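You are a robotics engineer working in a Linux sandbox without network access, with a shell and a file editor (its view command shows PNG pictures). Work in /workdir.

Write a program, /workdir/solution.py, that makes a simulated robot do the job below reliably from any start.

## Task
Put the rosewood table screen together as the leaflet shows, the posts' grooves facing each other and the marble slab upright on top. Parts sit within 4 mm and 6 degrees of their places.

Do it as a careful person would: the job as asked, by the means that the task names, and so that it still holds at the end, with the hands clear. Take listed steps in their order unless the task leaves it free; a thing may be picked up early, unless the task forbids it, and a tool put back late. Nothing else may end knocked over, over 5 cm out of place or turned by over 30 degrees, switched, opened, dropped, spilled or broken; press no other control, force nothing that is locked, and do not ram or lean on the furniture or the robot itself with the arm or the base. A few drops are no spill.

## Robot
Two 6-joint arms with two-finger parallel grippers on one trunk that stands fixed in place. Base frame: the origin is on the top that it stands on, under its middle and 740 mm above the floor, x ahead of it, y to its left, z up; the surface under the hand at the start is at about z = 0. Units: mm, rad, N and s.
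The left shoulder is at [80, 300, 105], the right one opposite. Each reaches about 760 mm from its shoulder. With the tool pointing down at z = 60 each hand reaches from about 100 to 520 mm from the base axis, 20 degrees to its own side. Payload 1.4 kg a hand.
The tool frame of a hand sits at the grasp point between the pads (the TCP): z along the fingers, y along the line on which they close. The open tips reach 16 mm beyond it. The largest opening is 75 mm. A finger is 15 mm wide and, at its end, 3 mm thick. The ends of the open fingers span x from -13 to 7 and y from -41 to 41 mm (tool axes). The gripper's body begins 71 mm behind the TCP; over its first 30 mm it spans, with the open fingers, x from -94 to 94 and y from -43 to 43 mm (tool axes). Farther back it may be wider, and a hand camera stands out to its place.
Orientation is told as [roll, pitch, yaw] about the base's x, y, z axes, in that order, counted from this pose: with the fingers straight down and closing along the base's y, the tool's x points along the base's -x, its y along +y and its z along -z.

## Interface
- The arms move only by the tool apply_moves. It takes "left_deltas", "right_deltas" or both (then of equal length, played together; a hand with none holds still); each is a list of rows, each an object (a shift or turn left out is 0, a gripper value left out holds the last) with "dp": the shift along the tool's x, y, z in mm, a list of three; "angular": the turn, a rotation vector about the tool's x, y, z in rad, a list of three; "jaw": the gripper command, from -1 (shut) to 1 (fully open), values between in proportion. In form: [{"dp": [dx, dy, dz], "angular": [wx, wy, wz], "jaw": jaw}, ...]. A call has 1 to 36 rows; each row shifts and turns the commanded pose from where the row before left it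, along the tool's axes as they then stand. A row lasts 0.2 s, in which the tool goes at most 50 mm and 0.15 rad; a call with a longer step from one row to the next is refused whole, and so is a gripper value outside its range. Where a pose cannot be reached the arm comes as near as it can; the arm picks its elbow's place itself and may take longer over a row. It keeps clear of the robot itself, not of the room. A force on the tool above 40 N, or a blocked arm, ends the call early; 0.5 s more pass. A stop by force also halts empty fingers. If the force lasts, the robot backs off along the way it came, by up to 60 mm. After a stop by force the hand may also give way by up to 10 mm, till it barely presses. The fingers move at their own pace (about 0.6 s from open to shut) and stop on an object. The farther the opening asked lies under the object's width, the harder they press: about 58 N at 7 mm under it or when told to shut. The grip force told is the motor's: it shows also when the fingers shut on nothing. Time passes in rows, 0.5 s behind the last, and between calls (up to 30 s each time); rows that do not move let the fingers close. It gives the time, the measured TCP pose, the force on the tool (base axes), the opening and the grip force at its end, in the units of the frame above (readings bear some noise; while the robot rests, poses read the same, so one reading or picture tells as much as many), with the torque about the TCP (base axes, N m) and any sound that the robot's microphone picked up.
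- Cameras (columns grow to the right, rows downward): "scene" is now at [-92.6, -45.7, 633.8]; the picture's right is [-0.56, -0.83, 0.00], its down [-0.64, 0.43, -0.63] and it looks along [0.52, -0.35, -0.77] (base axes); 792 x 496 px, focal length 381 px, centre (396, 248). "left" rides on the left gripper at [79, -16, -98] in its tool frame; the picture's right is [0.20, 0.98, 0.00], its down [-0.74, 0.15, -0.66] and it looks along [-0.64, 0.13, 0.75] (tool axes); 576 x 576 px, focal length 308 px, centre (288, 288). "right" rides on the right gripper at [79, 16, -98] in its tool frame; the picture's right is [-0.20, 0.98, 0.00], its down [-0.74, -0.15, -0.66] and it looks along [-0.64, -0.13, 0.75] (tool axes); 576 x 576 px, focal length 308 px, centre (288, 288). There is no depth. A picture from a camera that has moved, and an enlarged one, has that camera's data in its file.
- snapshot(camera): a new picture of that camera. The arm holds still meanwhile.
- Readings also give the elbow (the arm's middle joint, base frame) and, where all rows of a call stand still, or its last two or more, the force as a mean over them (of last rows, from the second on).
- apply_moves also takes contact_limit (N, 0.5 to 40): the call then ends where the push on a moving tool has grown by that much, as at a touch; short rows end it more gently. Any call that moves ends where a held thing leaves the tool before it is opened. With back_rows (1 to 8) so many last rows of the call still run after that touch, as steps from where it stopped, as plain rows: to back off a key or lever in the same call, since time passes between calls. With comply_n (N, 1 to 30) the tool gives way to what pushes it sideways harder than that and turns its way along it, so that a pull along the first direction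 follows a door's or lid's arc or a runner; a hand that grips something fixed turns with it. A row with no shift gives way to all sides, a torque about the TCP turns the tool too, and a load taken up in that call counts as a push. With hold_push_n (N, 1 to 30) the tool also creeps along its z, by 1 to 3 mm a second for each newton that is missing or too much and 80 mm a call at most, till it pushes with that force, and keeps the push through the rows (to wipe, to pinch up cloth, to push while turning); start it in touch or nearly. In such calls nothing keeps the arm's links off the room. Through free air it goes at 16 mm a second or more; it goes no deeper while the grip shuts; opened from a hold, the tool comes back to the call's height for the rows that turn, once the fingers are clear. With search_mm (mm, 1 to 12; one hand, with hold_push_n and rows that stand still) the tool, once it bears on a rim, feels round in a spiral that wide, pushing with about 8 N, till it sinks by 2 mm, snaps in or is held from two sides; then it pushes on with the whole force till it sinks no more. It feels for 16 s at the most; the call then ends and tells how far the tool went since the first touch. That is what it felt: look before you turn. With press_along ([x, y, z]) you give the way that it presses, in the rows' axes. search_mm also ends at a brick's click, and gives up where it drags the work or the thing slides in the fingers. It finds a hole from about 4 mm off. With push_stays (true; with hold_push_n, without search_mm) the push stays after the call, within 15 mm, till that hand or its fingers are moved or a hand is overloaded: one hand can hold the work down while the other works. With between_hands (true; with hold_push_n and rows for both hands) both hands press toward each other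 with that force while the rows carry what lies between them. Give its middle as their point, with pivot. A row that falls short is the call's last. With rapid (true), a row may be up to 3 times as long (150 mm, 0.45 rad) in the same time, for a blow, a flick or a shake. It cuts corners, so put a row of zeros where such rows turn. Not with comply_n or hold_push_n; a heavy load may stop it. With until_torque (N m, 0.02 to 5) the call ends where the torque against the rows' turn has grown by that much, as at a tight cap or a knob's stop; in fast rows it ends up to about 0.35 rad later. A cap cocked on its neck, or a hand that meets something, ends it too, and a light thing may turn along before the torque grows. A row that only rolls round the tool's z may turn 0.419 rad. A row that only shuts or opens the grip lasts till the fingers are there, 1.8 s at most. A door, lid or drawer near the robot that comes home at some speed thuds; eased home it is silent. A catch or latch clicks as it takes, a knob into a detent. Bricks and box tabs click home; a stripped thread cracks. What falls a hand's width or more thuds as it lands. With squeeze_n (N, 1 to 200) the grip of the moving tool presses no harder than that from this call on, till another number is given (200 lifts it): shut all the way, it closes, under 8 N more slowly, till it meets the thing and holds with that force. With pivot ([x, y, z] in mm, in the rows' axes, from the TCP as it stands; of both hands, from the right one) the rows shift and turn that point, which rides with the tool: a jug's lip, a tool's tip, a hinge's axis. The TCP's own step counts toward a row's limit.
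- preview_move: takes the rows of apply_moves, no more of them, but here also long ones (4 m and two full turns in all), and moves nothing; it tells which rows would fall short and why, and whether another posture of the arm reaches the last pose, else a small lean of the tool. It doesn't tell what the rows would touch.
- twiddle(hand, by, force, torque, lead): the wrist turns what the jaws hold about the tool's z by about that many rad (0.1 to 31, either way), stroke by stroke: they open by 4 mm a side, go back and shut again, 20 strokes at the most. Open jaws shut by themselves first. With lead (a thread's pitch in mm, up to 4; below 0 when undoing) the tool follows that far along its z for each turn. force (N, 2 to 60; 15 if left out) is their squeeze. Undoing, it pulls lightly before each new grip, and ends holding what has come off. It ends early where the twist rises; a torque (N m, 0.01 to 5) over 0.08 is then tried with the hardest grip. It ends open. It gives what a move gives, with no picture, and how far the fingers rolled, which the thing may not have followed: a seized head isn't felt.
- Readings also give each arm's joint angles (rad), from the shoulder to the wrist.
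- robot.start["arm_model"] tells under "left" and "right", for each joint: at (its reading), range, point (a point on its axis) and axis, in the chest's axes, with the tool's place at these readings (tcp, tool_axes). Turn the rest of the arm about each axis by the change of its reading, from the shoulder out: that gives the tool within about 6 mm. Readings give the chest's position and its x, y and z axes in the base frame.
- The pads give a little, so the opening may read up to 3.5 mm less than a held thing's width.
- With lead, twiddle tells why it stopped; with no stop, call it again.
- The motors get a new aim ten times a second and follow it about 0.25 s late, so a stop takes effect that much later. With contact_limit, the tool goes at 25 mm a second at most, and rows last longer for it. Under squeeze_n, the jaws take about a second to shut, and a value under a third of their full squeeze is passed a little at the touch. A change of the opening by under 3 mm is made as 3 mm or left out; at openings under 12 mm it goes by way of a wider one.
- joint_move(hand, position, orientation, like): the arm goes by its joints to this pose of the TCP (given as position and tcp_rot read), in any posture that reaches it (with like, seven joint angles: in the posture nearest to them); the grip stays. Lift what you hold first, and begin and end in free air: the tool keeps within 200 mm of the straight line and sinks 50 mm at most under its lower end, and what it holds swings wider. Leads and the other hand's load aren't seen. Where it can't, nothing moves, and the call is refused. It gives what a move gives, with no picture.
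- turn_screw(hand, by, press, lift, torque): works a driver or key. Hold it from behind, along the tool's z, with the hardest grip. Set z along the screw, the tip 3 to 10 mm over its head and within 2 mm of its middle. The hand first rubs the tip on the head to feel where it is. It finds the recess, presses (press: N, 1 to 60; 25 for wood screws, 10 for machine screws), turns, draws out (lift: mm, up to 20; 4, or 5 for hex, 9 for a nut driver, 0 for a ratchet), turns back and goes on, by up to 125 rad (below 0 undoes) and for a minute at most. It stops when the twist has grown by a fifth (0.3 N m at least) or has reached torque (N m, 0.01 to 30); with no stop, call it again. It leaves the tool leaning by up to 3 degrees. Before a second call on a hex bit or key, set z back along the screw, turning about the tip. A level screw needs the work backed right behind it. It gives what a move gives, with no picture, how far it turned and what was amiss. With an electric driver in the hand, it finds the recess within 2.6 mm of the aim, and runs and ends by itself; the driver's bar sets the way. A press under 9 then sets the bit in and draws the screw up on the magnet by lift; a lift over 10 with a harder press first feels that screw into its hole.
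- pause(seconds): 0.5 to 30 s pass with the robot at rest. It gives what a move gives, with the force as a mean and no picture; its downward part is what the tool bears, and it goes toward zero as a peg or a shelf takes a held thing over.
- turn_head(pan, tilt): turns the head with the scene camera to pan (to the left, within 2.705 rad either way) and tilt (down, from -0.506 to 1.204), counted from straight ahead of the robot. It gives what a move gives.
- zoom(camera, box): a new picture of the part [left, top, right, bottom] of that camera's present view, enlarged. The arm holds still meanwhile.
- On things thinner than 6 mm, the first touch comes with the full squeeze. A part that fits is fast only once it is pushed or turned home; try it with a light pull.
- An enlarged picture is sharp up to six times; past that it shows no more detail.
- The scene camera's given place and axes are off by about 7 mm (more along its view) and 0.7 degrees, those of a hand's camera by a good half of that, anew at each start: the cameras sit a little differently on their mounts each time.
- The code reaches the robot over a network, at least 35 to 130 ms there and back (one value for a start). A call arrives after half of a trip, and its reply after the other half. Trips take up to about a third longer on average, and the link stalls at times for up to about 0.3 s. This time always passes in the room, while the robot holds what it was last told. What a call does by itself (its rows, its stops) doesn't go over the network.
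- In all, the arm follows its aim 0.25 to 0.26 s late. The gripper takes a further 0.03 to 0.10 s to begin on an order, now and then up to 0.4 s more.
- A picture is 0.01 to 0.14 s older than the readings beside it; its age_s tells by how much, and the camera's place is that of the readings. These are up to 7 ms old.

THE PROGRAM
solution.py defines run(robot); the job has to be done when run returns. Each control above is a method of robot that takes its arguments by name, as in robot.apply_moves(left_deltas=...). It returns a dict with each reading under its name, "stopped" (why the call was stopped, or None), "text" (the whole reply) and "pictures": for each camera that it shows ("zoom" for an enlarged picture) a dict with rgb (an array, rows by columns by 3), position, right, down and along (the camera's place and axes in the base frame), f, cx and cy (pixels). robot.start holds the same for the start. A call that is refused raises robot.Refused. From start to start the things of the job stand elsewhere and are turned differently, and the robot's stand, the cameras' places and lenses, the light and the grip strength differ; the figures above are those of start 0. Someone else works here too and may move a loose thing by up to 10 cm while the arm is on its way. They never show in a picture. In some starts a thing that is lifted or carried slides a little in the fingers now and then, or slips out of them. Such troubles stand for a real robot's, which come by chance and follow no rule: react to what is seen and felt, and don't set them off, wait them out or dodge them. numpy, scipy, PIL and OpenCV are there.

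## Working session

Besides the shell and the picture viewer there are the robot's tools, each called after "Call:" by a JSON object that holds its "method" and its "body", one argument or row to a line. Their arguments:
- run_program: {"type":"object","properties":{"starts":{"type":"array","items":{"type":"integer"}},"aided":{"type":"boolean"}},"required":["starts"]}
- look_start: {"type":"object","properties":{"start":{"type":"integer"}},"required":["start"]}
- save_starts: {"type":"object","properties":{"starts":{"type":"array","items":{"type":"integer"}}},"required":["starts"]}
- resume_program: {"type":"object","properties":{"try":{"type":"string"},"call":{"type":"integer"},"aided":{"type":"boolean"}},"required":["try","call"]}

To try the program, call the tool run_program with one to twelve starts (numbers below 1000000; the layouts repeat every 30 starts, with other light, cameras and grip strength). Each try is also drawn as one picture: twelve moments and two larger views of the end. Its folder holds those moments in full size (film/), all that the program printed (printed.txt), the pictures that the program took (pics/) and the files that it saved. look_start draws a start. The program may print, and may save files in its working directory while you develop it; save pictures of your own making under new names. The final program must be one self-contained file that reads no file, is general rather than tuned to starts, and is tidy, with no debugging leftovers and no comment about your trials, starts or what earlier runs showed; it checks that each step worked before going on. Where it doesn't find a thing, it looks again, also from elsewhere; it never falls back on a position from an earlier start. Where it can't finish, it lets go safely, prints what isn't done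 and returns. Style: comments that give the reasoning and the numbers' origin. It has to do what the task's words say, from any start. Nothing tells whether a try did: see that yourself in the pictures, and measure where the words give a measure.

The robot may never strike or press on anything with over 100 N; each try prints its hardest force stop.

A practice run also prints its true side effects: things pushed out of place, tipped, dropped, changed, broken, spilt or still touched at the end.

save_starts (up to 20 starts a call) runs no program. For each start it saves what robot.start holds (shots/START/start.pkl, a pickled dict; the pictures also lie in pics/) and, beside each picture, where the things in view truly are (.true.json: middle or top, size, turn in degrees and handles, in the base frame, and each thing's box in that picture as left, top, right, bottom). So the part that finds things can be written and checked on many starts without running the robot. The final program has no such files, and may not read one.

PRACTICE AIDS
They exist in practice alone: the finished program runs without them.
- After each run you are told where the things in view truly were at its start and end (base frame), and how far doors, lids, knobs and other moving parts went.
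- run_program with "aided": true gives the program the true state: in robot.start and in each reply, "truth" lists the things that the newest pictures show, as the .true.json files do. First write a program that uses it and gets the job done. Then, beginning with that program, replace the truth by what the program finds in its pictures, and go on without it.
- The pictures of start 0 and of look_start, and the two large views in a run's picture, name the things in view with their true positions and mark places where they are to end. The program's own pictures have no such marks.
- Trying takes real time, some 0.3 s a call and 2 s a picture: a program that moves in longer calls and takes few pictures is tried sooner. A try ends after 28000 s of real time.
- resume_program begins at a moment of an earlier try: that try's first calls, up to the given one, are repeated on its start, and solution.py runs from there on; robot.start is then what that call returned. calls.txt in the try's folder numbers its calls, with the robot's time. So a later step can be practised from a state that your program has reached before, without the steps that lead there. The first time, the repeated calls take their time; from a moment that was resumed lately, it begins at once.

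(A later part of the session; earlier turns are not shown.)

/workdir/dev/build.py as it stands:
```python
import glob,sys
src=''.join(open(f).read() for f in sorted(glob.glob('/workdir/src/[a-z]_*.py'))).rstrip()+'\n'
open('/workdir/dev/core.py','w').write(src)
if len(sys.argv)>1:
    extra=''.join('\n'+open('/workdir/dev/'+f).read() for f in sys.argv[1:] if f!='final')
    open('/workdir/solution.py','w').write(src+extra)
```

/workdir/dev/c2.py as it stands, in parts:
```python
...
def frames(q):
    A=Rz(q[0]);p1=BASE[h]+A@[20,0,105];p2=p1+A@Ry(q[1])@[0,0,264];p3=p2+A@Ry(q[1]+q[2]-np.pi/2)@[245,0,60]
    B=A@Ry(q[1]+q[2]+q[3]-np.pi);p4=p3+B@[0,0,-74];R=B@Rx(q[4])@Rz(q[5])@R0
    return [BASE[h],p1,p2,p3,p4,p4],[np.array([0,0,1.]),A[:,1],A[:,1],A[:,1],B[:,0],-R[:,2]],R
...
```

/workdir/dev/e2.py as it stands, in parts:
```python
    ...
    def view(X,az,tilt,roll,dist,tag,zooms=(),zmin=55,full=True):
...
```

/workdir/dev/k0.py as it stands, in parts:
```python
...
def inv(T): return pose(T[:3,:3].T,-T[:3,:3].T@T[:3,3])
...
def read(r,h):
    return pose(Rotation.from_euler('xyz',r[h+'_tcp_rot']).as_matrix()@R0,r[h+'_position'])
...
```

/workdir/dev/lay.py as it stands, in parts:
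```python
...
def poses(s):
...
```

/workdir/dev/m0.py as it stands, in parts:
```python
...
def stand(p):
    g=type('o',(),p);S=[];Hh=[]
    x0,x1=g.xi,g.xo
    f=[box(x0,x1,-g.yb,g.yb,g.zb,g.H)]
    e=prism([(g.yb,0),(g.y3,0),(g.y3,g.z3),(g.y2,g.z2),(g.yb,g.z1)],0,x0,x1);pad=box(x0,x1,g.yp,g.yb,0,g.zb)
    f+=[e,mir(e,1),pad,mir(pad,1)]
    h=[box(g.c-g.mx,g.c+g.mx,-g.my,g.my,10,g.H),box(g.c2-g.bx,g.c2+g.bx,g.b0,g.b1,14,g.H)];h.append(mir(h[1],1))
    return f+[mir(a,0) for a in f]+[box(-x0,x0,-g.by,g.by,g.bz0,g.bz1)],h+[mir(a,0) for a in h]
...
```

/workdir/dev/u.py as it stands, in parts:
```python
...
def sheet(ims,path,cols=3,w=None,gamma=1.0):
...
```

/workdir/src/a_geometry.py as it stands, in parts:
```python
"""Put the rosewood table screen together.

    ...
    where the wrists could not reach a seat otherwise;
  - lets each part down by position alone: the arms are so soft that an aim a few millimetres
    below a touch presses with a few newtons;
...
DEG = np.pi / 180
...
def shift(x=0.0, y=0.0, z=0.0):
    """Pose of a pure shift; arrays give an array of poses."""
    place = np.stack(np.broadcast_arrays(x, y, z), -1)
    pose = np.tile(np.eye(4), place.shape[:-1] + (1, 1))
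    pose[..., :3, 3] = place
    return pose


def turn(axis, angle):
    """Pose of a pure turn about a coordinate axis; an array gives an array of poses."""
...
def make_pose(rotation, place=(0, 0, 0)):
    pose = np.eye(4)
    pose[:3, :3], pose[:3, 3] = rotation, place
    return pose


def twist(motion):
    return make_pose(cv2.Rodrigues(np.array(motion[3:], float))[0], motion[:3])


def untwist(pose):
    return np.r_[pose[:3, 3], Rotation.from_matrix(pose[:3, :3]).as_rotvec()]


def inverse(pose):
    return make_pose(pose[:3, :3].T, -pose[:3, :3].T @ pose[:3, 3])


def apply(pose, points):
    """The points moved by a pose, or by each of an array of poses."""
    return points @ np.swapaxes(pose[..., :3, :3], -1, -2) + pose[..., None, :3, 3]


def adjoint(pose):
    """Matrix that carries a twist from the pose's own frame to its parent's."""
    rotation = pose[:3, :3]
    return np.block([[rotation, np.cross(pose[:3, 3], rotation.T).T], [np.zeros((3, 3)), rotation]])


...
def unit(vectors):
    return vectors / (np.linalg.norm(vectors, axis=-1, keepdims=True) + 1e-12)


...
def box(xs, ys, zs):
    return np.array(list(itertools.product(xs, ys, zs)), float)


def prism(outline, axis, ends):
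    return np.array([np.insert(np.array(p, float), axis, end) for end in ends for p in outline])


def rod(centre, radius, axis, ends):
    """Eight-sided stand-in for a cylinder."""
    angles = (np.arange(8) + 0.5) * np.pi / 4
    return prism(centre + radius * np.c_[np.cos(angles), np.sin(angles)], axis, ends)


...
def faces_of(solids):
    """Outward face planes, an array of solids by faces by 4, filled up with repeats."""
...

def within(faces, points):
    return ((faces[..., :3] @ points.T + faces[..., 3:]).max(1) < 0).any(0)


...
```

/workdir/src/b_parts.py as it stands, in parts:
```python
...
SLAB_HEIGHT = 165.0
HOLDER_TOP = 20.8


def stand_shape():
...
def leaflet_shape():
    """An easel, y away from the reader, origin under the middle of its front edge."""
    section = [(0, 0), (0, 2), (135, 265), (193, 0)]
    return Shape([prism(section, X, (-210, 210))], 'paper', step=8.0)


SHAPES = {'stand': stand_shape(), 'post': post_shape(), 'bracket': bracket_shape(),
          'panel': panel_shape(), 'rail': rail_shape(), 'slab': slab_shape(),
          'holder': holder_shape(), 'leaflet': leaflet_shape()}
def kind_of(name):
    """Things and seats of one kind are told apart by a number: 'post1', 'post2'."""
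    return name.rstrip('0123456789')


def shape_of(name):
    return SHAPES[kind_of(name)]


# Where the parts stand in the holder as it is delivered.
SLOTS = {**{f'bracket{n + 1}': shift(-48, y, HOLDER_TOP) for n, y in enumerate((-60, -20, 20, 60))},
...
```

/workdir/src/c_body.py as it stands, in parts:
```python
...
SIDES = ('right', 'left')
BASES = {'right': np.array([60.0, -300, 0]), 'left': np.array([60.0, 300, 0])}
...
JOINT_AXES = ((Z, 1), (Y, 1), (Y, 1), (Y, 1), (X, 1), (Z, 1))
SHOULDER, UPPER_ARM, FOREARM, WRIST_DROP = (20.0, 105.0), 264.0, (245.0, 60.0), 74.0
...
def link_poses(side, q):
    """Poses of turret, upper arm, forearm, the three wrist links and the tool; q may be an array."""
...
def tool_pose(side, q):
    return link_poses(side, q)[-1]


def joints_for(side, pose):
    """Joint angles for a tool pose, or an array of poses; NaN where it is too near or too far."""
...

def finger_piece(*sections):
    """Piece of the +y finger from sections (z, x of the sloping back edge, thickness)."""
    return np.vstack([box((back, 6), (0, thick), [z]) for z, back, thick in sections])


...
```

View /tmp/a.png

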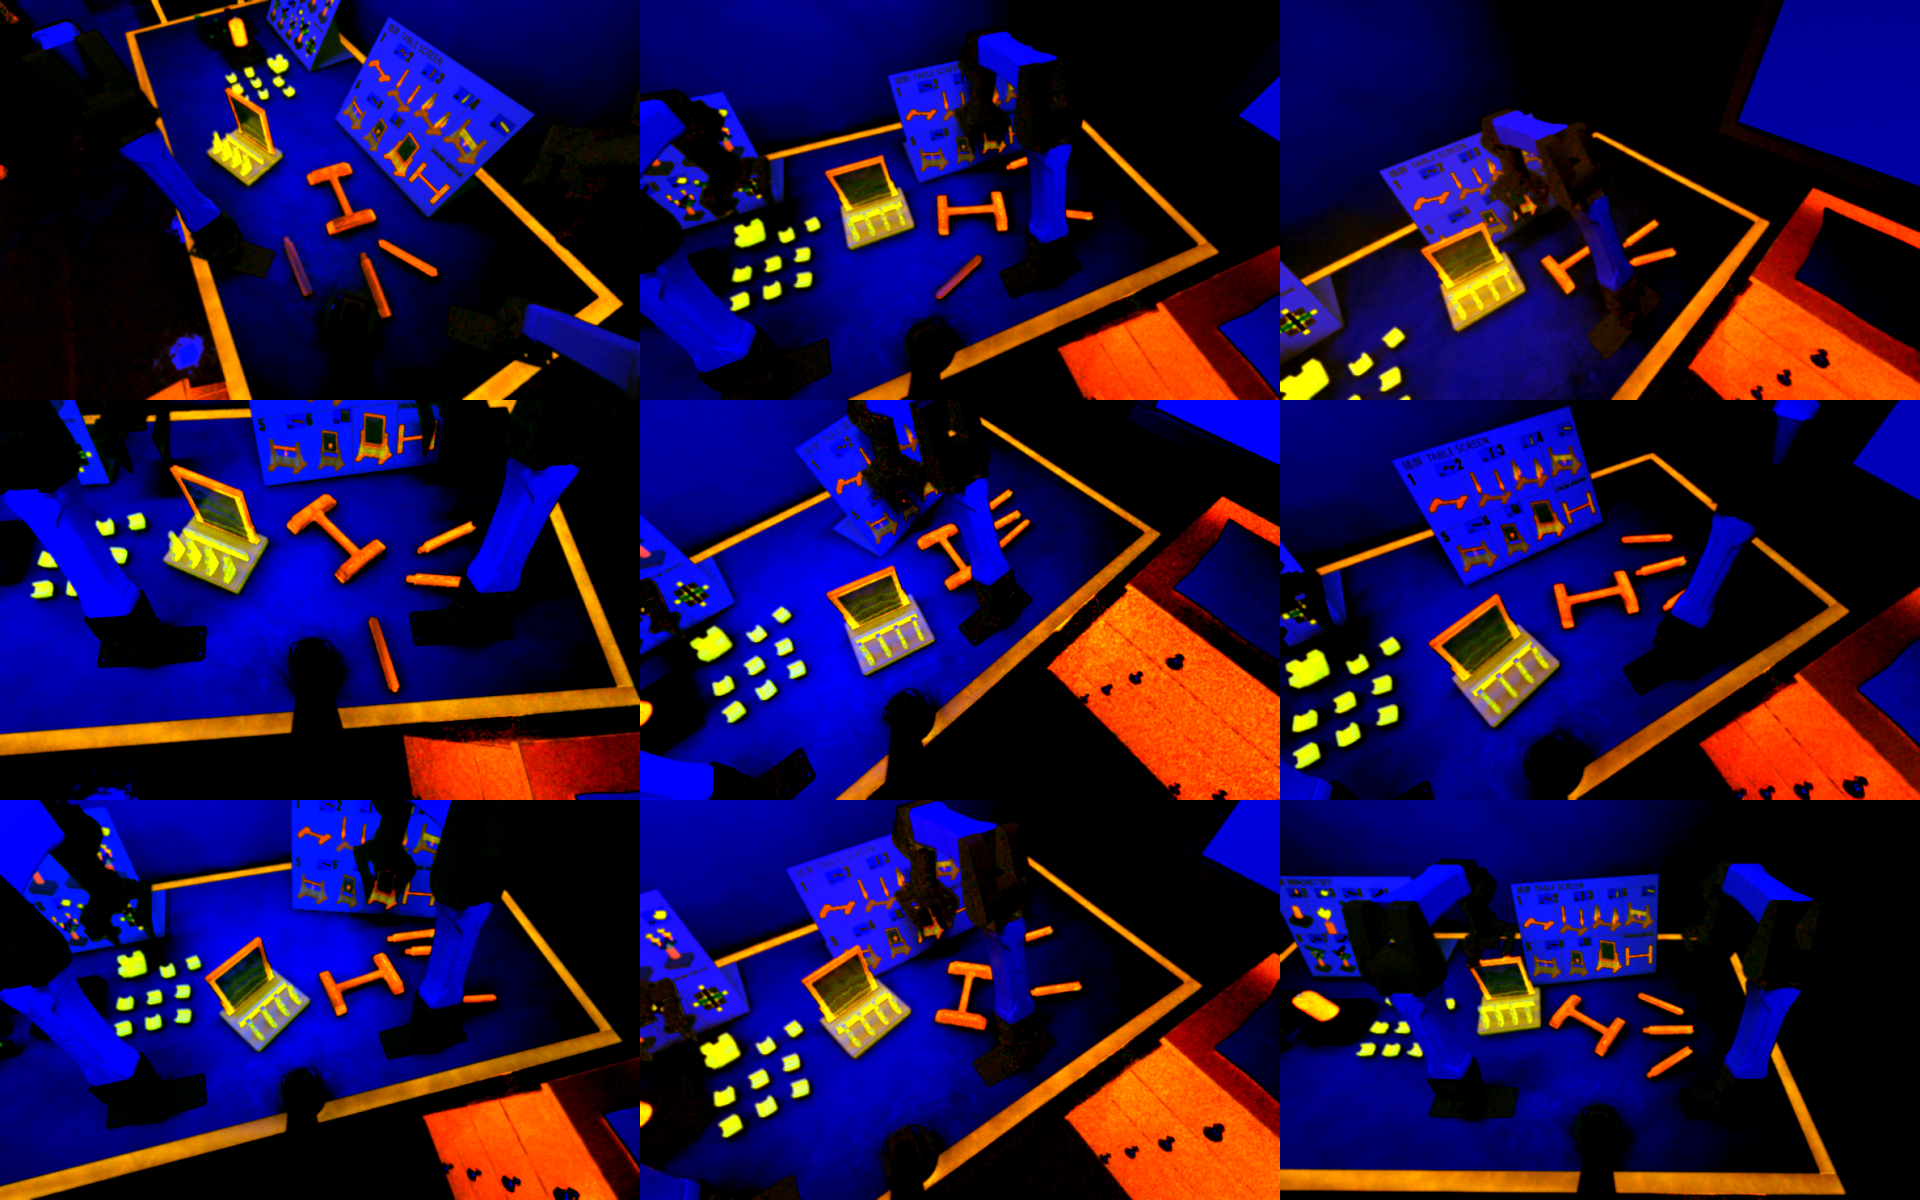

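```bash
cd /workdir/src; python - <<'E'
s=open('a_geometry.py').read()
i=s.index('def within(');
s=s[:i]+'''class Body:
    """Solids with their faces, and a skin of points about a step apart for clearance checks."""

    def __init__(self, solids, step):
        self.solids, self.faces = solids, faces_of(solids)
        self.corners = np.vstack(solids)
        self.centre = (self.corners.min(0) + self.corners.max(0)) / 2
        self.radius = np.linalg.norm(self.corners - self.centre, axis=1).max()
        points = []
        for solid in solids:
            for a, b, c in solid[ConvexHull(solid).simplices]:
                n = int(2 * max(np.linalg.norm(side) for side in (a - b, b - c, c - a)) / step) + 1
                i, j = np.tril_indices(n + 1)
                points.append(a + np.outer(i, b - a) / n + np.outer(j, c - b) / n)
        points = np.vstack(points)
        thinned = points[np.unique(points // step, axis=0, return_index=True)[1]]
        self.skin = np.vstack([self.corners, thinned])

    def holds(self, points, grow=0.0):
        return ((self.faces[..., :3] @ points.T + self.faces[..., 3:]).max(1) < grow).any(0)

    def hides(self, eye, points, grow=0.0, beyond=1.0):
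        """Whether it meets the lines of sight to the points, lengthened `beyond` times."""
        hidden = np.zeros(len(points), bool)
        near = np.linalg.norm(np.cross(unit(points - eye), self.centre - eye), axis=1)
        near = near < self.radius + 2 * grow
        if near.any():
            rate = self.faces[..., :3] @ (points[near] - eye).T
            rate[np.abs(rate) < 1e-9] = 1e-9
            cross = (grow - self.faces[..., :3] @ eye - self.faces[..., 3])[..., None] / rate
            enters = np.where(rate < 0, cross, 0).max(1)
            leaves = np.where(rate > 0, cross, beyond).min(1)
            hidden[near] = (np.maximum(enters, 0) < np.minimum(leaves, beyond)).any(0)
        return hidden


class Shape(Body):
    """A thing's body, with sample points along the edges that a camera can see.

    `holes` add the rims of mortises.  Edges of the solids numbered in `rounded` show only where
    they are the outline.
    """

    def __init__(self, solids, colour, holes=(), rounded=(), step=2.0):
        super().__init__(solids, 3 * step)
        self.colour = colour
        samples = []
        for number, solid in enumerate([*solids, *holes]):
            planes = faces_of([solid])[0]
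            on = np.abs(solid @ planes[:, :3].T + planes[:, 3]) < 1e-5
            for i, j in itertools.combinations(range(len(solid)), 2):
                length = np.linalg.norm(solid[j] - solid[i])
                if (on[i] & on[j]).sum() >= 2 and length > 2.4:
                    way = (solid[j] - solid[i]) / length
                    count = max(1, round((length - 1.5) / step))
                    for along in 0.75 + (np.arange(count) + 0.5) / count * (length - 1.5):
                        samples.append([*(solid[i] + along * way), *way, count, number in rounded])
        samples = np.array(samples)
        # Where solids join flush there is no edge: half of a small circle round it is material.
        points, ways = samples[:, :3], samples[:, 3:6]
        across = unit(np.cross(ways, [0.31, 0.57, 0.76]))
        circle = np.vstack([points + 0.1 * (np.cos(a) * across + np.sin(a) * np.cross(ways, across))
                            for a in np.arange(36) * 10 * DEG])
        material = self.holds(circle) & ~Body(holes, 10).holds(circle) if holes else self.holds(circle)
        filled = material.reshape(36, -1).mean(0)
        samples = samples[(np.abs(filled - 0.5) > 0.06) & (filled > 0.05) & (filled < 0.9)]
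        self.points, self.ways = samples[:, :3], samples[:, 3:6]
        self.siblings, self.rounded = samples[:, 6], samples[:, 7] > 0

    def seen_from(self, eye):
        """Which samples show from the eye, and which of them are on the outline."""
        sight = unit(self.points - eye)
        across = np.cross(sight, self.ways)
        shown = (np.linalg.norm(across, axis=1) > 0.3) & ~self.hides(eye, self.points - 0.5 * sight)
        outline = np.zeros(len(shown), bool)
        points, across = self.points[shown], 0.3 * unit(across[shown])
        outline[shown] = (self.hides(eye, points + across, beyond=3)
                          != self.hides(eye, points - across, beyond=3))
        return shown & (outline | ~self.rounded), outline


'''
open('a_geometry.py','w').write(s)
s=open('c_body.py').read()
i=s.index('def finger_piece(')
s=s[:i]+'''def finger_body(sign):
    """A finger in the tool frame, shut; from sections (z, x of the sloping back edge, thickness)."""
    pieces = (((17, -13, 3), (-10, -40, 9), (-25, -55, 16)),
              ((-25, -55, 16), (-42, -80, 33), (-50, -95, 33), (-60, -95, 33)))
    return Body([np.vstack([box((back, 6), (0, sign * thick), [z]) for z, back, thick in sections])
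                 for sections in pieces], 5)


def camera_body(y):
    stalk = np.vstack([box([-20], (-5, 5), (-124, -112)), box([84], (y - 5, y + 5), (-110, -98))])
    return Body([stalk, box((74, 96), (y - 11, y + 11), (-116, -94))], 6)


# Outlines of the hand and the links, measured in pictures and rounded outward.
FINGERS = {sign: finger_body(sign) for sign in (1, -1)}
PALM = Body([box((-95, 6), (-43, 43), (-75, -50)), box((-95, -70), (-14, 14), (-100, -75)),
             rod((-44, 0), 32, Z, (-190, -75))], 8)
CAMERAS = {'right': camera_body(17.5), 'left': camera_body(-17.5)}
TURRET = Body([rod((0, 0), 50, Z, (0, 140)), box((-32, 42), (-102, 102), (0, 8))], 30)
TRUNK = Body([rod((-5, 0), 58, Z, (0, 40)), rod((-15, 0), 45, Z, (0, 300))], 30)
LINKS = {1: Body([rod((0, 0), 38, Z, (-30, 230)), rod((0, UPPER_ARM), 44, Y, (-48, 48))], 25),
         2: Body([np.vstack([box((-25, 40), (-45, 45), (0, 80)), box([110], (-40, 40), (30, 90))]),
                  rod((0, FOREARM[1]), 34, X, (110, 280))], 25),
         3: Body([box((-38, 38), (-40, 40), (-74, 36)), rod((0, -WRIST_DROP), 37, X, (-40, 88))], 20)}


def hand_bodies(side, opening):
    """The bodies of a hand with their poses in the tool frame."""
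    return ([(finger, shift(y=sign * opening / 2)) for sign, finger in FINGERS.items()]
            + [(PALM, np.eye(4)), (CAMERAS[side], np.eye(4))])


def hand_skin(side, opening):
    return np.vstack([apply(pose, body.skin) for body, pose in hand_bodies(side, opening)])


def arm_bodies(side, q, opening):
    """The moving bodies of an arm with their poses in the base frame."""
    links = link_poses(side, q)
    return ([(body, links[-1] @ pose) for body, pose in hand_bodies(side, opening)]
            + [(body, links[link]) for link, body in LINKS.items()])


FIXED_BODIES = [(TRUNK, np.eye(4))] + [(TURRET, shift(*base)) for base in BASES.values()]


'''
open('c_body.py','w').write(s)
E
cat > d_belief.py <<'E'
# ---------------------------------------------------------------------------------------------
# What is believed: where things are, and how the robot's readings err
# ---------------------------------------------------------------------------------------------

# A joint's true angle is its reading plus these terms.  Each row gives the spread, in degrees,
# for the six joints; the sizes come from fitting the terms to many views of a thing at rest.
JOINT_TERMS = DEG * np.array([
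    [1.2, 1.2, 1.2, 1.5, 1.2, 1.2],           # a fixed offset
    [0.0, 0.1, 0.2, 0.6, 0.6, 0.6],           # bending, per N m of the weight's torque
    [0.0, 0.4, 0.0, 0.3, 0.3, 0.2],           # play, taken up on the side of that torque
    [0.1, 0.1, 0.1, 0.15, 0.15, 0.4],         # play, taken up by the last motion
    [0.3, 0.3, 0.3, 0.3, 0.3, 0.3],           # per rad away from the working posture
    [0.1, 0.1, 0.12, 0.2, 0.2, 0.25]])        # the rest, which holds only near one posture
USUAL_BENDING = DEG * np.array([0, 0.03, 0.14, 0.6, 0, 0])
WORKING_POSTURE = np.array([0, 0.3, 1.6, 0.8, 0, 0])
REST_RANGE = 0.6       # rad of joint motion over which that rest is forgotten
# Rough weights in N: (link, weight, place in the link's frame).
LINK_WEIGHTS = ((1, 13.7, (0, 0, 132)), (2, 9.8, (122, 0, 30)), (3, 4.4, (0, 0, -74)),
                (4, 3.9, (0, 0, -30)), (6, 5.9, (-39, 0, -81)))


def spread(shifts, degrees):
    """Covariance of a twist from standard deviations along and about the axes."""
    return np.diag(np.r_[np.ones(3) * shifts, np.ones(3) * degrees * DEG] ** 2)


def on_table(pose, millimetres, degrees):
    """Covariance, in its own frame, of a thing that can only shift and turn on the table."""
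    into = adjoint(make_pose(pose[:3, :3].T))
    return into @ spread([millimetres, millimetres, 0.1], np.array([0.05, 0.05, degrees])) @ into.T


class Belief:
    """An error-state Kalman filter over a tree of frames.

    Cameras and things are nodes with a pose relative to a parent: the base (None), a hand, the
    head, the holder or the stand.  The hands' poses follow from the joint readings and the error
    terms above.  One fit of a thing in a picture corrects everything on the way between the two.
    """

    def __init__(self):
        self.cov = np.zeros((0, 0))
        self.slots, self.parent, self.local = {}, {}, {}
        self.terms, self.joints, self.lag, self.opening, self.load = {}, {}, {}, {}, {}
        for side in SIDES:
            self.reset(side, np.diag(JOINT_TERMS.ravel() ** 2))
            self.terms[side] = np.zeros(JOINT_TERMS.shape)
            self.terms[side][1] = USUAL_BENDING
            self.lag[side], self.load[side] = np.zeros(6), 0.0

    def reset(self, name, cov):
        """Forget how the name's error was tied to the others, and give it this covariance."""
        if name not in self.slots:
            self.slots[name] = slice(len(self.cov), len(self.cov) + len(cov))
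            self.cov = np.pad(self.cov, (0, len(cov)))
        slot = self.slots[name]
        self.cov[slot], self.cov[:, slot] = 0, 0
        self.cov[slot, slot] = cov

    def put(self, name, parent, pose, cov):
        self.parent[name], self.local[name] = parent, pose
        self.reset(name, cov)

    def drop(self, name):
        for member in self.family(name):
            del self.parent[member], self.local[member]

    def loosen(self, name, cov):
        self.cov[self.slots[name], self.slots[name]] += cov

    def things(self):
        return [name for name in self.parent if kind_of(name) in SHAPES]

    def family(self, name):
        return [name] + [other for other in self.things() if self.parent[other] == name]

    def scene(self):
        """Poses in the base frame of all things that are not in a hand."""
        return {name: self.pose(name) for name in self.things() if self.parent[name] not in SIDES}

    def read_arm(self, side, joints, aimed, opening):
        """Take in new readings of an arm, and the joint angles that it was aimed at."""
        moved = np.linalg.norm(joints - self.joints.get(side, joints))
        keep = np.exp(-moved / REST_RANGE)
        rest = slice(self.slots[side].stop - 6, self.slots[side].stop)
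        self.terms[side][-1] *= keep
        self.cov[rest] *= keep
        self.cov[:, rest] *= keep
        self.cov[rest, rest] += (1 - keep ** 2) * np.diag(JOINT_TERMS[-1] ** 2)
        self.joints[side], self.opening[side] = joints, opening
        self.lag[side] = np.tanh(np.nan_to_num(aimed - joints) / 0.004)

    def factors(self, side, q):
        """What each error term is multiplied by at these joint readings."""
        links = link_poses(side, q)
        weights = (*LINK_WEIGHTS, (6, self.load[side], (0, 0, 0)))
        torque = np.zeros(6)
        for link, weight, place in weights:
            point = links[link][:3] @ [*place, 1]
            for joint in range(min(link + 1, 6)):
                arm, axis = point - links[joint][:3, 3], links[joint][:3, JOINT_AXES[joint]]
                torque[joint] += weight * (arm[0] * axis[1] - arm[1] * axis[0]) / 1000
        return np.array([np.ones(6), torque, np.tanh(torque / 0.04), self.lag[side],
                         q - WORKING_POSTURE, np.ones(6)])

    def joint_error(self, side, q):
        return (self.terms[side] * self.factors(side, q)).sum(0)

    def true_joints(self, side):
        return self.joints[side] + self.joint_error(side, self.joints[side])

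    def frame(self, name):
        """Pose in the base frame, and its twist there for each error of the state."""
        rates = np.zeros((6, len(self.cov)))
        if name is None:
            return np.eye(4), rates
        if name in SIDES:
            factors = self.factors(name, self.joints[name])
            links = link_poses(name, self.joints[name] + (self.terms[name] * factors).sum(0))
            axes = np.array([adjoint(link)[:, 3 + axis] for link, axis in zip(links, JOINT_AXES)]).T
            rates[:, self.slots[name]] = np.hstack([axes * row for row in factors])
            return links[-1], rates
        pose, rates = self.frame(self.parent[name])
        pose = pose @ self.local[name]
        rates[:, self.slots[name]] = adjoint(pose)
        return pose, rates

    def pose(self, name):
        if name is None:
            return np.eye(4)
        if name in SIDES:
            return tool_pose(name, self.true_joints(name))
        return self.pose(self.parent[name]) @ self.local[name]

    def relative(self, observer, name):
        """The name's pose as seen from the observer, and its own-frame twist for each error."""
        (near, near_rates), (far, far_rates) = self.frame(observer), self.frame(name)
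        return inverse(near) @ far, adjoint(inverse(far)) @ (far_rates - near_rates)

    def doubt(self, observer, name):
        """Covariance of that relative pose."""
        rates = self.relative(observer, name)[1]
        return rates @ self.cov @ rates.T

    def observe(self, observer, name, measured, information):
        """Iterated Kalman update with a measured relative pose and its information matrix."""
        applied = np.zeros(len(self.cov))
        for _ in range(3):
            pose, rates = self.relative(observer, name)
            linked = self.cov @ rates.T
            gain = linked @ np.linalg.solve(np.eye(6) + information @ rates @ linked, information)
            step = gain @ (untwist(inverse(pose) @ measured) + rates @ applied) - applied
            applied += step
            for node in self.parent:
                self.local[node] = self.local[node] @ twist(step[self.slots[node]])
            for side in SIDES:
                self.terms[side] += step[self.slots[side]].reshape(JOINT_TERMS.shape)
        self.cov -= gain @ linked.T
        self.cov = (self.cov + self.cov.T) / 2

    def bodies(self):
        """Name, body and pose of everything that can stand in a camera's way."""
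        found = [(name, shape_of(name), self.pose(name)) for name in self.things()]
        for side in SIDES:
            found += [(side, *piece) for piece in
                      arm_bodies(side, self.true_joints(side), self.opening[side])]
        return found + [('trunk', *piece) for piece in FIXED_BODIES]


E
sed -i 's/^JOINT_AXES = .*/JOINT_AXES = (Z, Y, Y, Y, X, Z)/' c_body.py
cat > e_vision.py <<'E'
# ---------------------------------------------------------------------------------------------
# Seeing: fitting edge models to pictures, and searching pictures by colour
# ---------------------------------------------------------------------------------------------

Edges = namedtuple('Edges', 'points ways weights siblings')
Fit = namedtuple('Fit', 'pose information support shown')
MODEL_ERROR = 0.2      # mm by which one edge of a model may be off, all along it
PIXEL_ERROR = 0.4      # scatter of a single sample of an edge


def camera_pose(picture):
    axes = np.array([picture['right'], picture['down'], picture['along']], float).T
    return make_pose(Rotation.from_matrix(axes).as_matrix(), picture['position'])


class View:
    """One picture, taken by the camera that is this node of the belief."""

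    def __init__(self, camera, picture):
        self.camera, self.rgb = camera, picture['rgb'].astype(np.float32)
        self.focal = picture['f']
        self.middle = np.array([picture['cx'], picture['cy']]) - 0.5    # pixel centres are whole
        self.size = np.array(self.rgb.shape[1::-1])
        red, green, blue = np.moveaxis(self.rgb, 2, 0)
        # Rosewood in glare is as bright as the table, so colour differences count as edges too.
        channels = np.dstack([(red + green + blue) / 3, 1.2 * (red - green), 0.8 * (green - blue)])
        self.channels = cv2.GaussianBlur(channels, (0, 0), 0.8)

    def project(self, points):
        """Pixels of points given in the camera's frame."""
        return self.middle + self.focal * points[..., :2] / np.maximum(points[..., 2:], 1.0)

    def covers(self, points, border=4):
        pixels = self.project(points)
        return ((pixels > border) & (pixels < self.size - 1 - border)).all(-1) & (points[..., 2] > 20)

    def normals(self, pose, edges):
        """Pixels of the edge samples, the edges' unit normals there, and pixels per mm."""
        points = apply(pose, edges.points)
        pixels = self.project(points)
        along = unit(self.project(apply(pose, edges.points + 0.2 * edges.ways)) - pixels)
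        return pixels, along[:, ::-1] * [-1, 1], self.focal / np.maximum(points[:, 2], 1.0)

    def motion(self, pose, points):
        """Sideways motion of the points, in mm as the camera sees it, for each twist of the pose."""
        seen = apply(pose, points)
        across = (np.eye(3)[:2] - (seen[:, :2] / seen[:, 2:])[..., None] * np.eye(3)[2]) @ pose[:3, :3]
        return np.concatenate([across, np.cross(points[:, None], across)], 2)

    def nearest_edges(self, pixels, normals, reach):
        """The clearest edge within about `reach` pixels along each normal: pixel, clarity 0..1."""
        offsets = np.arange(-np.ceil(2.5 * reach + 1), np.ceil(2.5 * reach + 1) + 0.1, 0.5)
        profile = 0
        for beside in (-2.0, 0.0, 2.0):
            line = (pixels + beside * normals[:, ::-1] * [-1, 1])[:, None]
            line = (line + offsets[:, None] * normals[:, None]).astype(np.float32)
            profile = profile + cv2.remap(self.channels, line, None, cv2.INTER_LINEAR,
                                          borderMode=cv2.BORDER_REPLICATE) / 3
        slope = np.linalg.norm(profile[:, 4:] - profile[:, :-4], axis=2) / 2
        before, at, after, offsets = slope[:, :-2], slope[:, 1:-1], slope[:, 2:], offsets[3:-3]
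        peaks = np.where((at > after) & (at >= before), at, 0)
        best = np.arange(len(at)), (np.sqrt(peaks) * np.exp(-0.5 * (offsets / reach) ** 2)).argmax(1)
        bend = np.minimum(before[best] - 2 * at[best] + after[best], -1e-6)
        offset = offsets[best[1]] + np.clip(0.25 * (before[best] - after[best]) / bend, -0.25, 0.25)
        # A slope of 2.5 grey levels a pixel stands well out of the cameras' grain.
        return pixels + offset[:, None] * normals, peaks[best] ** 2 / (peaks[best] ** 2 + 2.5 ** 2)

    def edge_maps(self, factor, border):
        """Soft maps of the edges in eight directions, shrunk by a factor and given a border."""
        small = cv2.resize(self.channels, None, fx=factor, fy=factor, interpolation=cv2.INTER_AREA)
        small = cv2.GaussianBlur(small, (0, 0), 0.9)
        across, down = cv2.Sobel(small, -1, 1, 0) / 8, cv2.Sobel(small, -1, 0, 1) / 8
        slopes = [np.linalg.norm(across * np.cos(a) + down * np.sin(a), axis=2)
                  for a in np.arange(8, dtype=np.float32) * np.float32(np.pi / 8)]
        return [np.pad(np.tanh(np.maximum(slopes[k] - 0.5 * slopes[k - 4], 0) / 3), border)
                for k in range(8)]

    def colour(self, name):
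        """How much each pixel looks like a material, from its ratios to the picture's grey."""
        smooth = cv2.GaussianBlur(self.rgb, (0, 0), 0.8)
        logs = np.log((smooth / np.maximum(np.median(smooth[::4, ::4], (0, 1)), 1) + 0.08) / 1.08)
        red, yellow = logs[..., 0] - logs[..., 1], logs[..., :2].mean(2) - logs[..., 2]

        def ramp(value, low, high):
            return np.clip((value - low) / (high - low), 0, 1)

        # The grey table stays within 0.05 of 0; rosewood has red >= 0.1 even in glare and less
        # yellow than red; the pale woods have about twice as much yellow as red.
        if name == 'rosewood':
            return ramp(red, 0.03, 0.11) * ramp(1.3 * red - yellow, -0.08, 0.0)
        if name == 'boxwood':
            return ramp(yellow, 0.12, 0.25) * ramp(yellow - 1.4 * red, 0.0, 0.08)
        if name == 'paper':
            return ramp(logs.mean(2) + 2 * np.clip(yellow, 0, 0.15), 0.0, 1.1) * ramp(-yellow, -0.3, -0.2)
        return ramp(np.maximum(np.abs(red), np.abs(yellow) / 1.6), 0.12, 0.2)


def visible_edges(view, members, pose, others):
    """The edge samples that should show, and the share of the model's own that this is.

    `members` are shapes with their poses in one rigid frame, whose pose before the camera is
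    `pose`; `others` are bodies with their poses before the camera, and a margin for each.
    """
    parts, total = [], 0
    for shape, place in members:
        shown, outline = shape.seen_from(inverse(pose @ place)[:3, 3])
        total += shown.sum()
        seen = apply(pose @ place, shape.points)
        shown &= view.covers(seen)
        seen -= 0.5 * unit(seen)
        mates = [(body, pose @ at, 0.0) for body, at in members if at is not place]
        for body, at, margin in mates + others:
            back = inverse(at)
            shown[shown] = ~body.hides(back[:3, 3], apply(back, seen[shown]), margin)
        parts.append((apply(place, shape.points[shown]), shape.ways[shown] @ place[:3, :3].T,
                      np.where(outline[shown], 1.0, 0.5), shape.siblings[shown]))
    edges = Edges(*map(np.concatenate, zip(*parts)))
    return edges, len(edges.points) / max(total, 1)


def likely_poses(view, edges, pose, cov, count=3):
    """Poses, among those that the covariance allows, whose edges lie on edges of the picture.

    Mostly the model is just shifted in the picture, so every shift is tried; the changes of its
    look are covered by random draws.
    """
    edges = Edges(*(field[::len(edges.points) // 130 + 1] for field in edges))
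    motion = view.motion(pose, edges.points)
    common = motion.mean(0)
    scale = np.median(view.normals(pose, edges)[2])
    shifts = common @ cov @ common.T + 0.5 * np.eye(2)
    warp = np.sqrt(np.einsum('nik,kl,nil->', motion - common, cov, motion - common) / len(motion))
    factor = min(1.0, 1.6 / scale, 22 / (scale * np.sqrt(np.trace(shifts))))
    reach = int(2.8 * np.sqrt(shifts.diagonal().max()) * scale * factor) + 1
    maps = view.edge_maps(factor, reach)
    steps = np.arange(-reach, reach + 1) / (scale * factor)
    steps = np.dstack(np.meshgrid(steps, steps))
    unlikely = 0.006 * np.einsum('yxi,ij,yxj->yx', steps, np.linalg.inv(shifts), steps)
    follow = cov @ common.T @ np.linalg.inv(shifts)    # the likeliest twist for a shift
    random = np.random.default_rng(0)
    draws = random.multivariate_normal(np.zeros(6), 1.5 * cov, int(np.clip(10 * warp ** 2, 1, 90)))
    draws[0] = 0
    found = []
    for draw in draws - draws @ (follow @ common).T:
        pixels, normals, _ = view.normals(pose @ twist(draw), edges)
        bins = np.round(np.arctan2(normals[:, 1], normals[:, 0]) / (np.pi / 8)).astype(int) % 8
        score = np.zeros(unlikely.shape, np.float32)
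        for (x, y), k, weight in zip(((pixels + 0.5) * factor).astype(int), bins, edges.weights):
            patch = maps[k][y:y + 2 * reach + 1, x:x + 2 * reach + 1]
            if x >= 0 and y >= 0 and patch.shape == score.shape:
                score += patch if weight == 1 else weight * patch
        score = score / edges.weights.sum() - unlikely
        for _ in range(2):
            y, x = np.unravel_index(score.argmax(), score.shape)
            found.append((score[y, x], motion @ draw + steps[y, x]))
            score[max(y - 2, 0):y + 3, max(x - 2, 0):x + 3] = -1
    chosen = []
    for _, moved in sorted(found, key=lambda item: -item[0]):
        if len(chosen) < count and all(np.linalg.norm(moved - other, axis=1).mean() > 1.5 for other in chosen):
            chosen.append(moved)
    rates = motion.reshape(-1, 6)
    solve = np.linalg.solve(np.eye(6) + cov @ rates.T @ rates / 10, cov @ rates.T / 10)
    return [pose @ twist(solve @ moved.ravel()) for moved in chosen]


def refine(view, edges, pose, expected, cov, reaches):
    """Pull the model onto the nearest edges, which are sought within ever fewer mm."""
    prior = np.linalg.inv(cov)
    for reach in reaches:
        pixels, normals, scale = view.normals(pose, edges)
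        reach = max(reach * np.median(scale), 0.9)
        targets, clarity = view.nearest_edges(pixels, normals, reach)
        # The samples of one edge share its model error, so together they count as two.
        variance = (PIXEL_ERROR / scale) ** 2 + MODEL_ERROR ** 2 * np.maximum(edges.siblings / 2, 1)
        for _ in range(3):
            miss = ((targets - view.project(apply(pose, edges.points))) * normals).sum(1)
            agree = edges.weights * clarity / (1 + (miss / reach) ** 2) ** 2
            rates = np.einsum('ni,nik->nk', normals, view.motion(pose, edges.points))
            weighted = rates.T * (agree / variance)
            information = weighted @ rates
            pull = weighted @ (miss / scale) + prior @ untwist(inverse(pose) @ expected)
            pose = pose @ twist(np.linalg.solve(information + prior, pull))
    return pose, information, agree.sum() / edges.weights.sum()


def fit_model(view, members, expected, cov, others):
    """Fit the members, as one rigid body, near their expected pose; None if too little shows."""
    cov = cov + spread(0.05, 0.02)
    edges, _ = visible_edges(view, members, expected, others)
    if len(edges.points) < 20:
        return None
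    motion = view.motion(expected, edges.points)
    doubt = np.sqrt(np.einsum('nik,kl,nil->', motion, cov, motion) / len(motion))
    starts = [expected] + (likely_poses(view, edges, expected, cov) if doubt > 0.8 else [])

    def merit(result):
        off = untwist(inverse(expected) @ result[0])
        return result[2] - 0.003 * off @ np.linalg.solve(cov, off)

    pose = max((refine(view, edges, start, expected, cov, (min(doubt, 1.6), 1.0, 0.6))
                for start in starts), key=merit)[0]
    edges, shown = visible_edges(view, members, pose, others)
    if len(edges.points) < 20:
        return None
    return Fit(*refine(view, edges, pose, expected, cov, (0.6, 0.45, 0.4)), shown)


def probes(kind, rest):
    """Points that have the thing's colour, and pairs of points of which at least one has not."""
    random = np.random.default_rng(0)
    if kind == 'leaflet':
        # The blank margin of its face, and the air beside it.
        face = turn(X, -np.arctan2(*LEAFLET_TOP))
        height = np.hypot(*LEAFLET_TOP)
        rim = [(x, 0, z, 0, 0, sign) for x in np.linspace(-190, 190, 9) for z, sign in ((0, -1), (height, 1))]
        rim += [(210 * sign, 0, z, sign, 0, 0) for z in np.linspace(20, height - 20, 9) for sign in (-1, 1)]
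        rim = random.permutation(np.array(rim))
        outside = apply(face, rim[:, :3] + 10 * rim[:, 3:])
        return apply(face, rim[:, :3] - 8 * rim[:, 3:]), outside, outside
    shape = SHAPES[kind]
    corners = apply(rest, shape.corners)
    cloud = random.uniform(corners.min(0) - [12, 12, 0], corners.max(0) + [12, 12, 0], (6000, 3))
    own = apply(inverse(rest), cloud)
    inside = cloud[shape.holds(own, -2.5)][:36]
    skin = apply(rest, shape.skin)
    away = np.linalg.norm(cloud[:1500, None, :2] - skin[::3, :2], axis=2).min(1)
    ring = cloud[:1500][(away > 7) & (away < 11)][:36] * [1, 1, 0]
    # Seen at a slant the thing covers the table behind it, but not the air above that spot.
    return inside, ring, ring + [0, 0, corners[:, 2].max()]


def silhouettes(view, eye, bodies, grow):
    """Mask of the pixels that these bodies (with poses in the base frame) cover."""
    mask = np.zeros(view.rgb.shape[:2], np.uint8)
    for body, pose in bodies:
        for solid in body.solids:
            seen = apply(inverse(eye) @ pose, solid)
            if (seen[:, 2] > 20).sum() >= 3:
                outline = cv2.convexHull(view.project(seen[seen[:, 2] > 20]).astype(np.int32))
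                cv2.fillConvexPoly(mask, outline, 1)
                cv2.polylines(mask, [outline], True, 1, 2 * grow + 1)
    return mask > 0


def lookup(view, eye, image, points, default):
    """The image's values at points of the base frame; the default outside the picture."""
    seen = apply(inverse(eye), points)
    x, y = np.moveaxis(np.clip(view.project(seen) + 0.5, 0, view.size - 1).astype(int), -1, 0)
    return np.where(view.covers(seen, 0), image[y, x], default)


def search(view, eye, covered, kind, rest):
    """Places on the table where the colours fit the thing lying as `rest`: (score, pose), best first.

    Pixels that are `covered` by something known count neither for nor against it.
    """
    unknown = 0.3
    looks = np.where(covered, unknown, view.colour(SHAPES[kind].colour))
    inside, low, high = probes(kind, rest)
    # Cell and angle are such that a probe moves by less than its distance from the outline.
    cell = {'leaflet': 10, 'holder': 6}.get(kind, 4)
    yaws = np.arange(0, 2 * np.pi, 1.4 * cell / SHAPES[kind].radius)
    spots = np.mgrid[-100:750:cell, -750:750:cell, 0:1].reshape(3, -1).T.astype(float)
    anchor = inside[np.linalg.norm(inside[:, :2], axis=1).argmin()] * [1, 1, 0]
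    spots = spots[lookup(view, eye, looks, spots + [0, 0, inside[:, 2].min() + 4], 0) > 0.45]
    spots, turns = spots.repeat(len(yaws), 0), np.tile(np.arange(len(yaws)), len(spots))
    turned = [apply(turn(Z, yaws), points - anchor) for points in (inside, low, high)]
    for count, keep in ((4, 30000), (12, 3000), (36, 300)):
        on, near, above = (lookup(view, eye, looks, spots[:, None] + points[turns, :count], unknown)
                           for points in turned)
        score = on.mean(1) - np.minimum(near, above).mean(1)
        best = np.argsort(-score)[:keep]
        spots, turns, score = spots[best], turns[best], score[best]
    found = []
    for spot, k, value in zip(spots, turns, score):
        pose = shift(*spot) @ turn(Z, yaws[k]) @ shift(*-anchor) @ rest
        centre = pose[:3] @ [*SHAPES[kind].centre, 1]
        if all(np.linalg.norm(centre - other) > 0.35 * SHAPES[kind].radius for _, _, other in found):
            found.append((value, pose, centre))
    return [(value, pose) for value, pose, _ in found]


E
python - <<'E'
s=open('/workdir/src/b_parts.py').read()
s=s.replace("HOLDER_TOP = 20.8\n","HOLDER_TOP = 20.8\nLEAFLET_TOP = (135.0, 265.0)    # its upper edge, behind and above the lower one\n").replace("section = [(0, 0), (0, 2), (135, 265), (193, 0)]\n    return Shape([prism(section, X, (-210, 210))]","return Shape([prism([(0, 0), LEAFLET_TOP, (193, 0)], X, (-210, 210))]")
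s=s.replace("# Where the parts stand in the holder","""# How things rest on the table, with the middle of their footprint over the origin.
RESTS = {'post': [shift(53.5, 0, 9) @ turn(Y, -90 * DEG)],
         **{kind: [np.eye(4)] for kind in ('stand', 'rail', 'holder', 'leaflet')}}

# Where the parts stand in the holder""")
open('/workdir/src/b_parts.py','w').write(s)
E
cd ../dev; python build.py; cat > t4.py <<'E'
import time,sys
from core import *
import k0,pickle;from u import sheet;from lay import *
ims=[]
for s in range(int(sys.argv[1]),int(sys.argv[2])):
    r=pickle.load(open(f'/workdir/shots/{s}/start.pkl','rb'));p=r['pictures']['scene'];im=(255*(p['rgb']/255.)**.6).astype(np.uint8)
    v=View('scene',p);eye=camera_pose(p);P=poses(s)
    bod=list(FIXED_BODIES)
    for h in SIDES: bod+=arm_bodies(h,joints_for(h,k0.read(r,h)),75)
    o=[];t=time.time()
    for kind,n in (('holder',1),('leaflet',2),('stand',1),('rail',3)):
        c=search(v,eye,silhouettes(v,eye,bod,2),kind,RESTS[kind][0])
        o.append(kind+' '+' '.join('%.2f'%a for a,_ in c[:n+1]))
        for a,T in c[:n]:
            for so in SHAPES[kind].solids: cv2.polylines(im,[cv2.convexHull(v.project(apply(inverse(eye)@T,so)).astype(np.int32))],True,(0,255,0),1)
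            if kind!='rail' and a>.2: bod.append((SHAPES[kind],T))
            if kind=='holder': bod+=[(SHAPES['slab'],P['slab'])]
    print(s,' | '.join(o),'%.1fs'%(time.time()-t));ims.append(im)
sheet(ims,'/tmp/a.png',cols=3,w=660)
E
python t4.py 0 12
```

```text
0 holder 0.93 0.67 | leaflet 0.17 0.15 0.14 | stand 0.59 0.50 | rail 1.00 0.81 0.80 0.78 2.0s
1 holder 0.88 0.67 | leaflet 0.21 0.18 0.18 | stand 1.00 | rail 0.80 0.79 0.69 0.65 2.1s
2 holder 0.77 0.67 | leaflet 0.27 0.20 0.18 | stand 1.00 | rail 0.79 0.79 0.78 0.75 1.9s
3 holder 0.96 0.72 | leaflet 0.40 0.23 0.20 | stand 1.00 | rail 1.00 1.00 1.00 2.0s
4 holder 0.92 0.74 | leaflet 0.18 0.16 0.14 | stand 0.97 | rail 0.86 0.81 0.78 0.77 2.5s
5 holder 0.96 | leaflet 0.28 0.20 0.17 | stand 1.00 | rail 1.00 0.83 0.83 2.2s
6 holder 0.90 | leaflet 0.29 0.20 0.18 | stand 0.56 0.52 | rail 0.92 0.88 0.81 0.74 1.9s
7 holder 0.89 0.68 | leaflet 0.28 0.18 0.16 | stand 1.00 | rail 1.00 0.99 0.83 2.6s
8 holder 0.95 | leaflet 0.16 0.16 0.15 | stand 1.00 | rail 0.91 0.82 0.78 0.78 2.6s
9 holder 0.94 | leaflet 0.35 0.19 0.18 | stand 1.00 | rail 1.00 0.83 0.80 0.78 1.8s
10 holder 0.86 0.73 | leaflet 0.20 0.16 0.16 | stand 1.00 | rail 1.00 1.00 0.83 0.81 1.7s
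11 holder 0.99 | leaflet 0.39 0.18 0.17 | stand 1.00 | rail 1.00 1.00 1.00 0.89 2.0s
```

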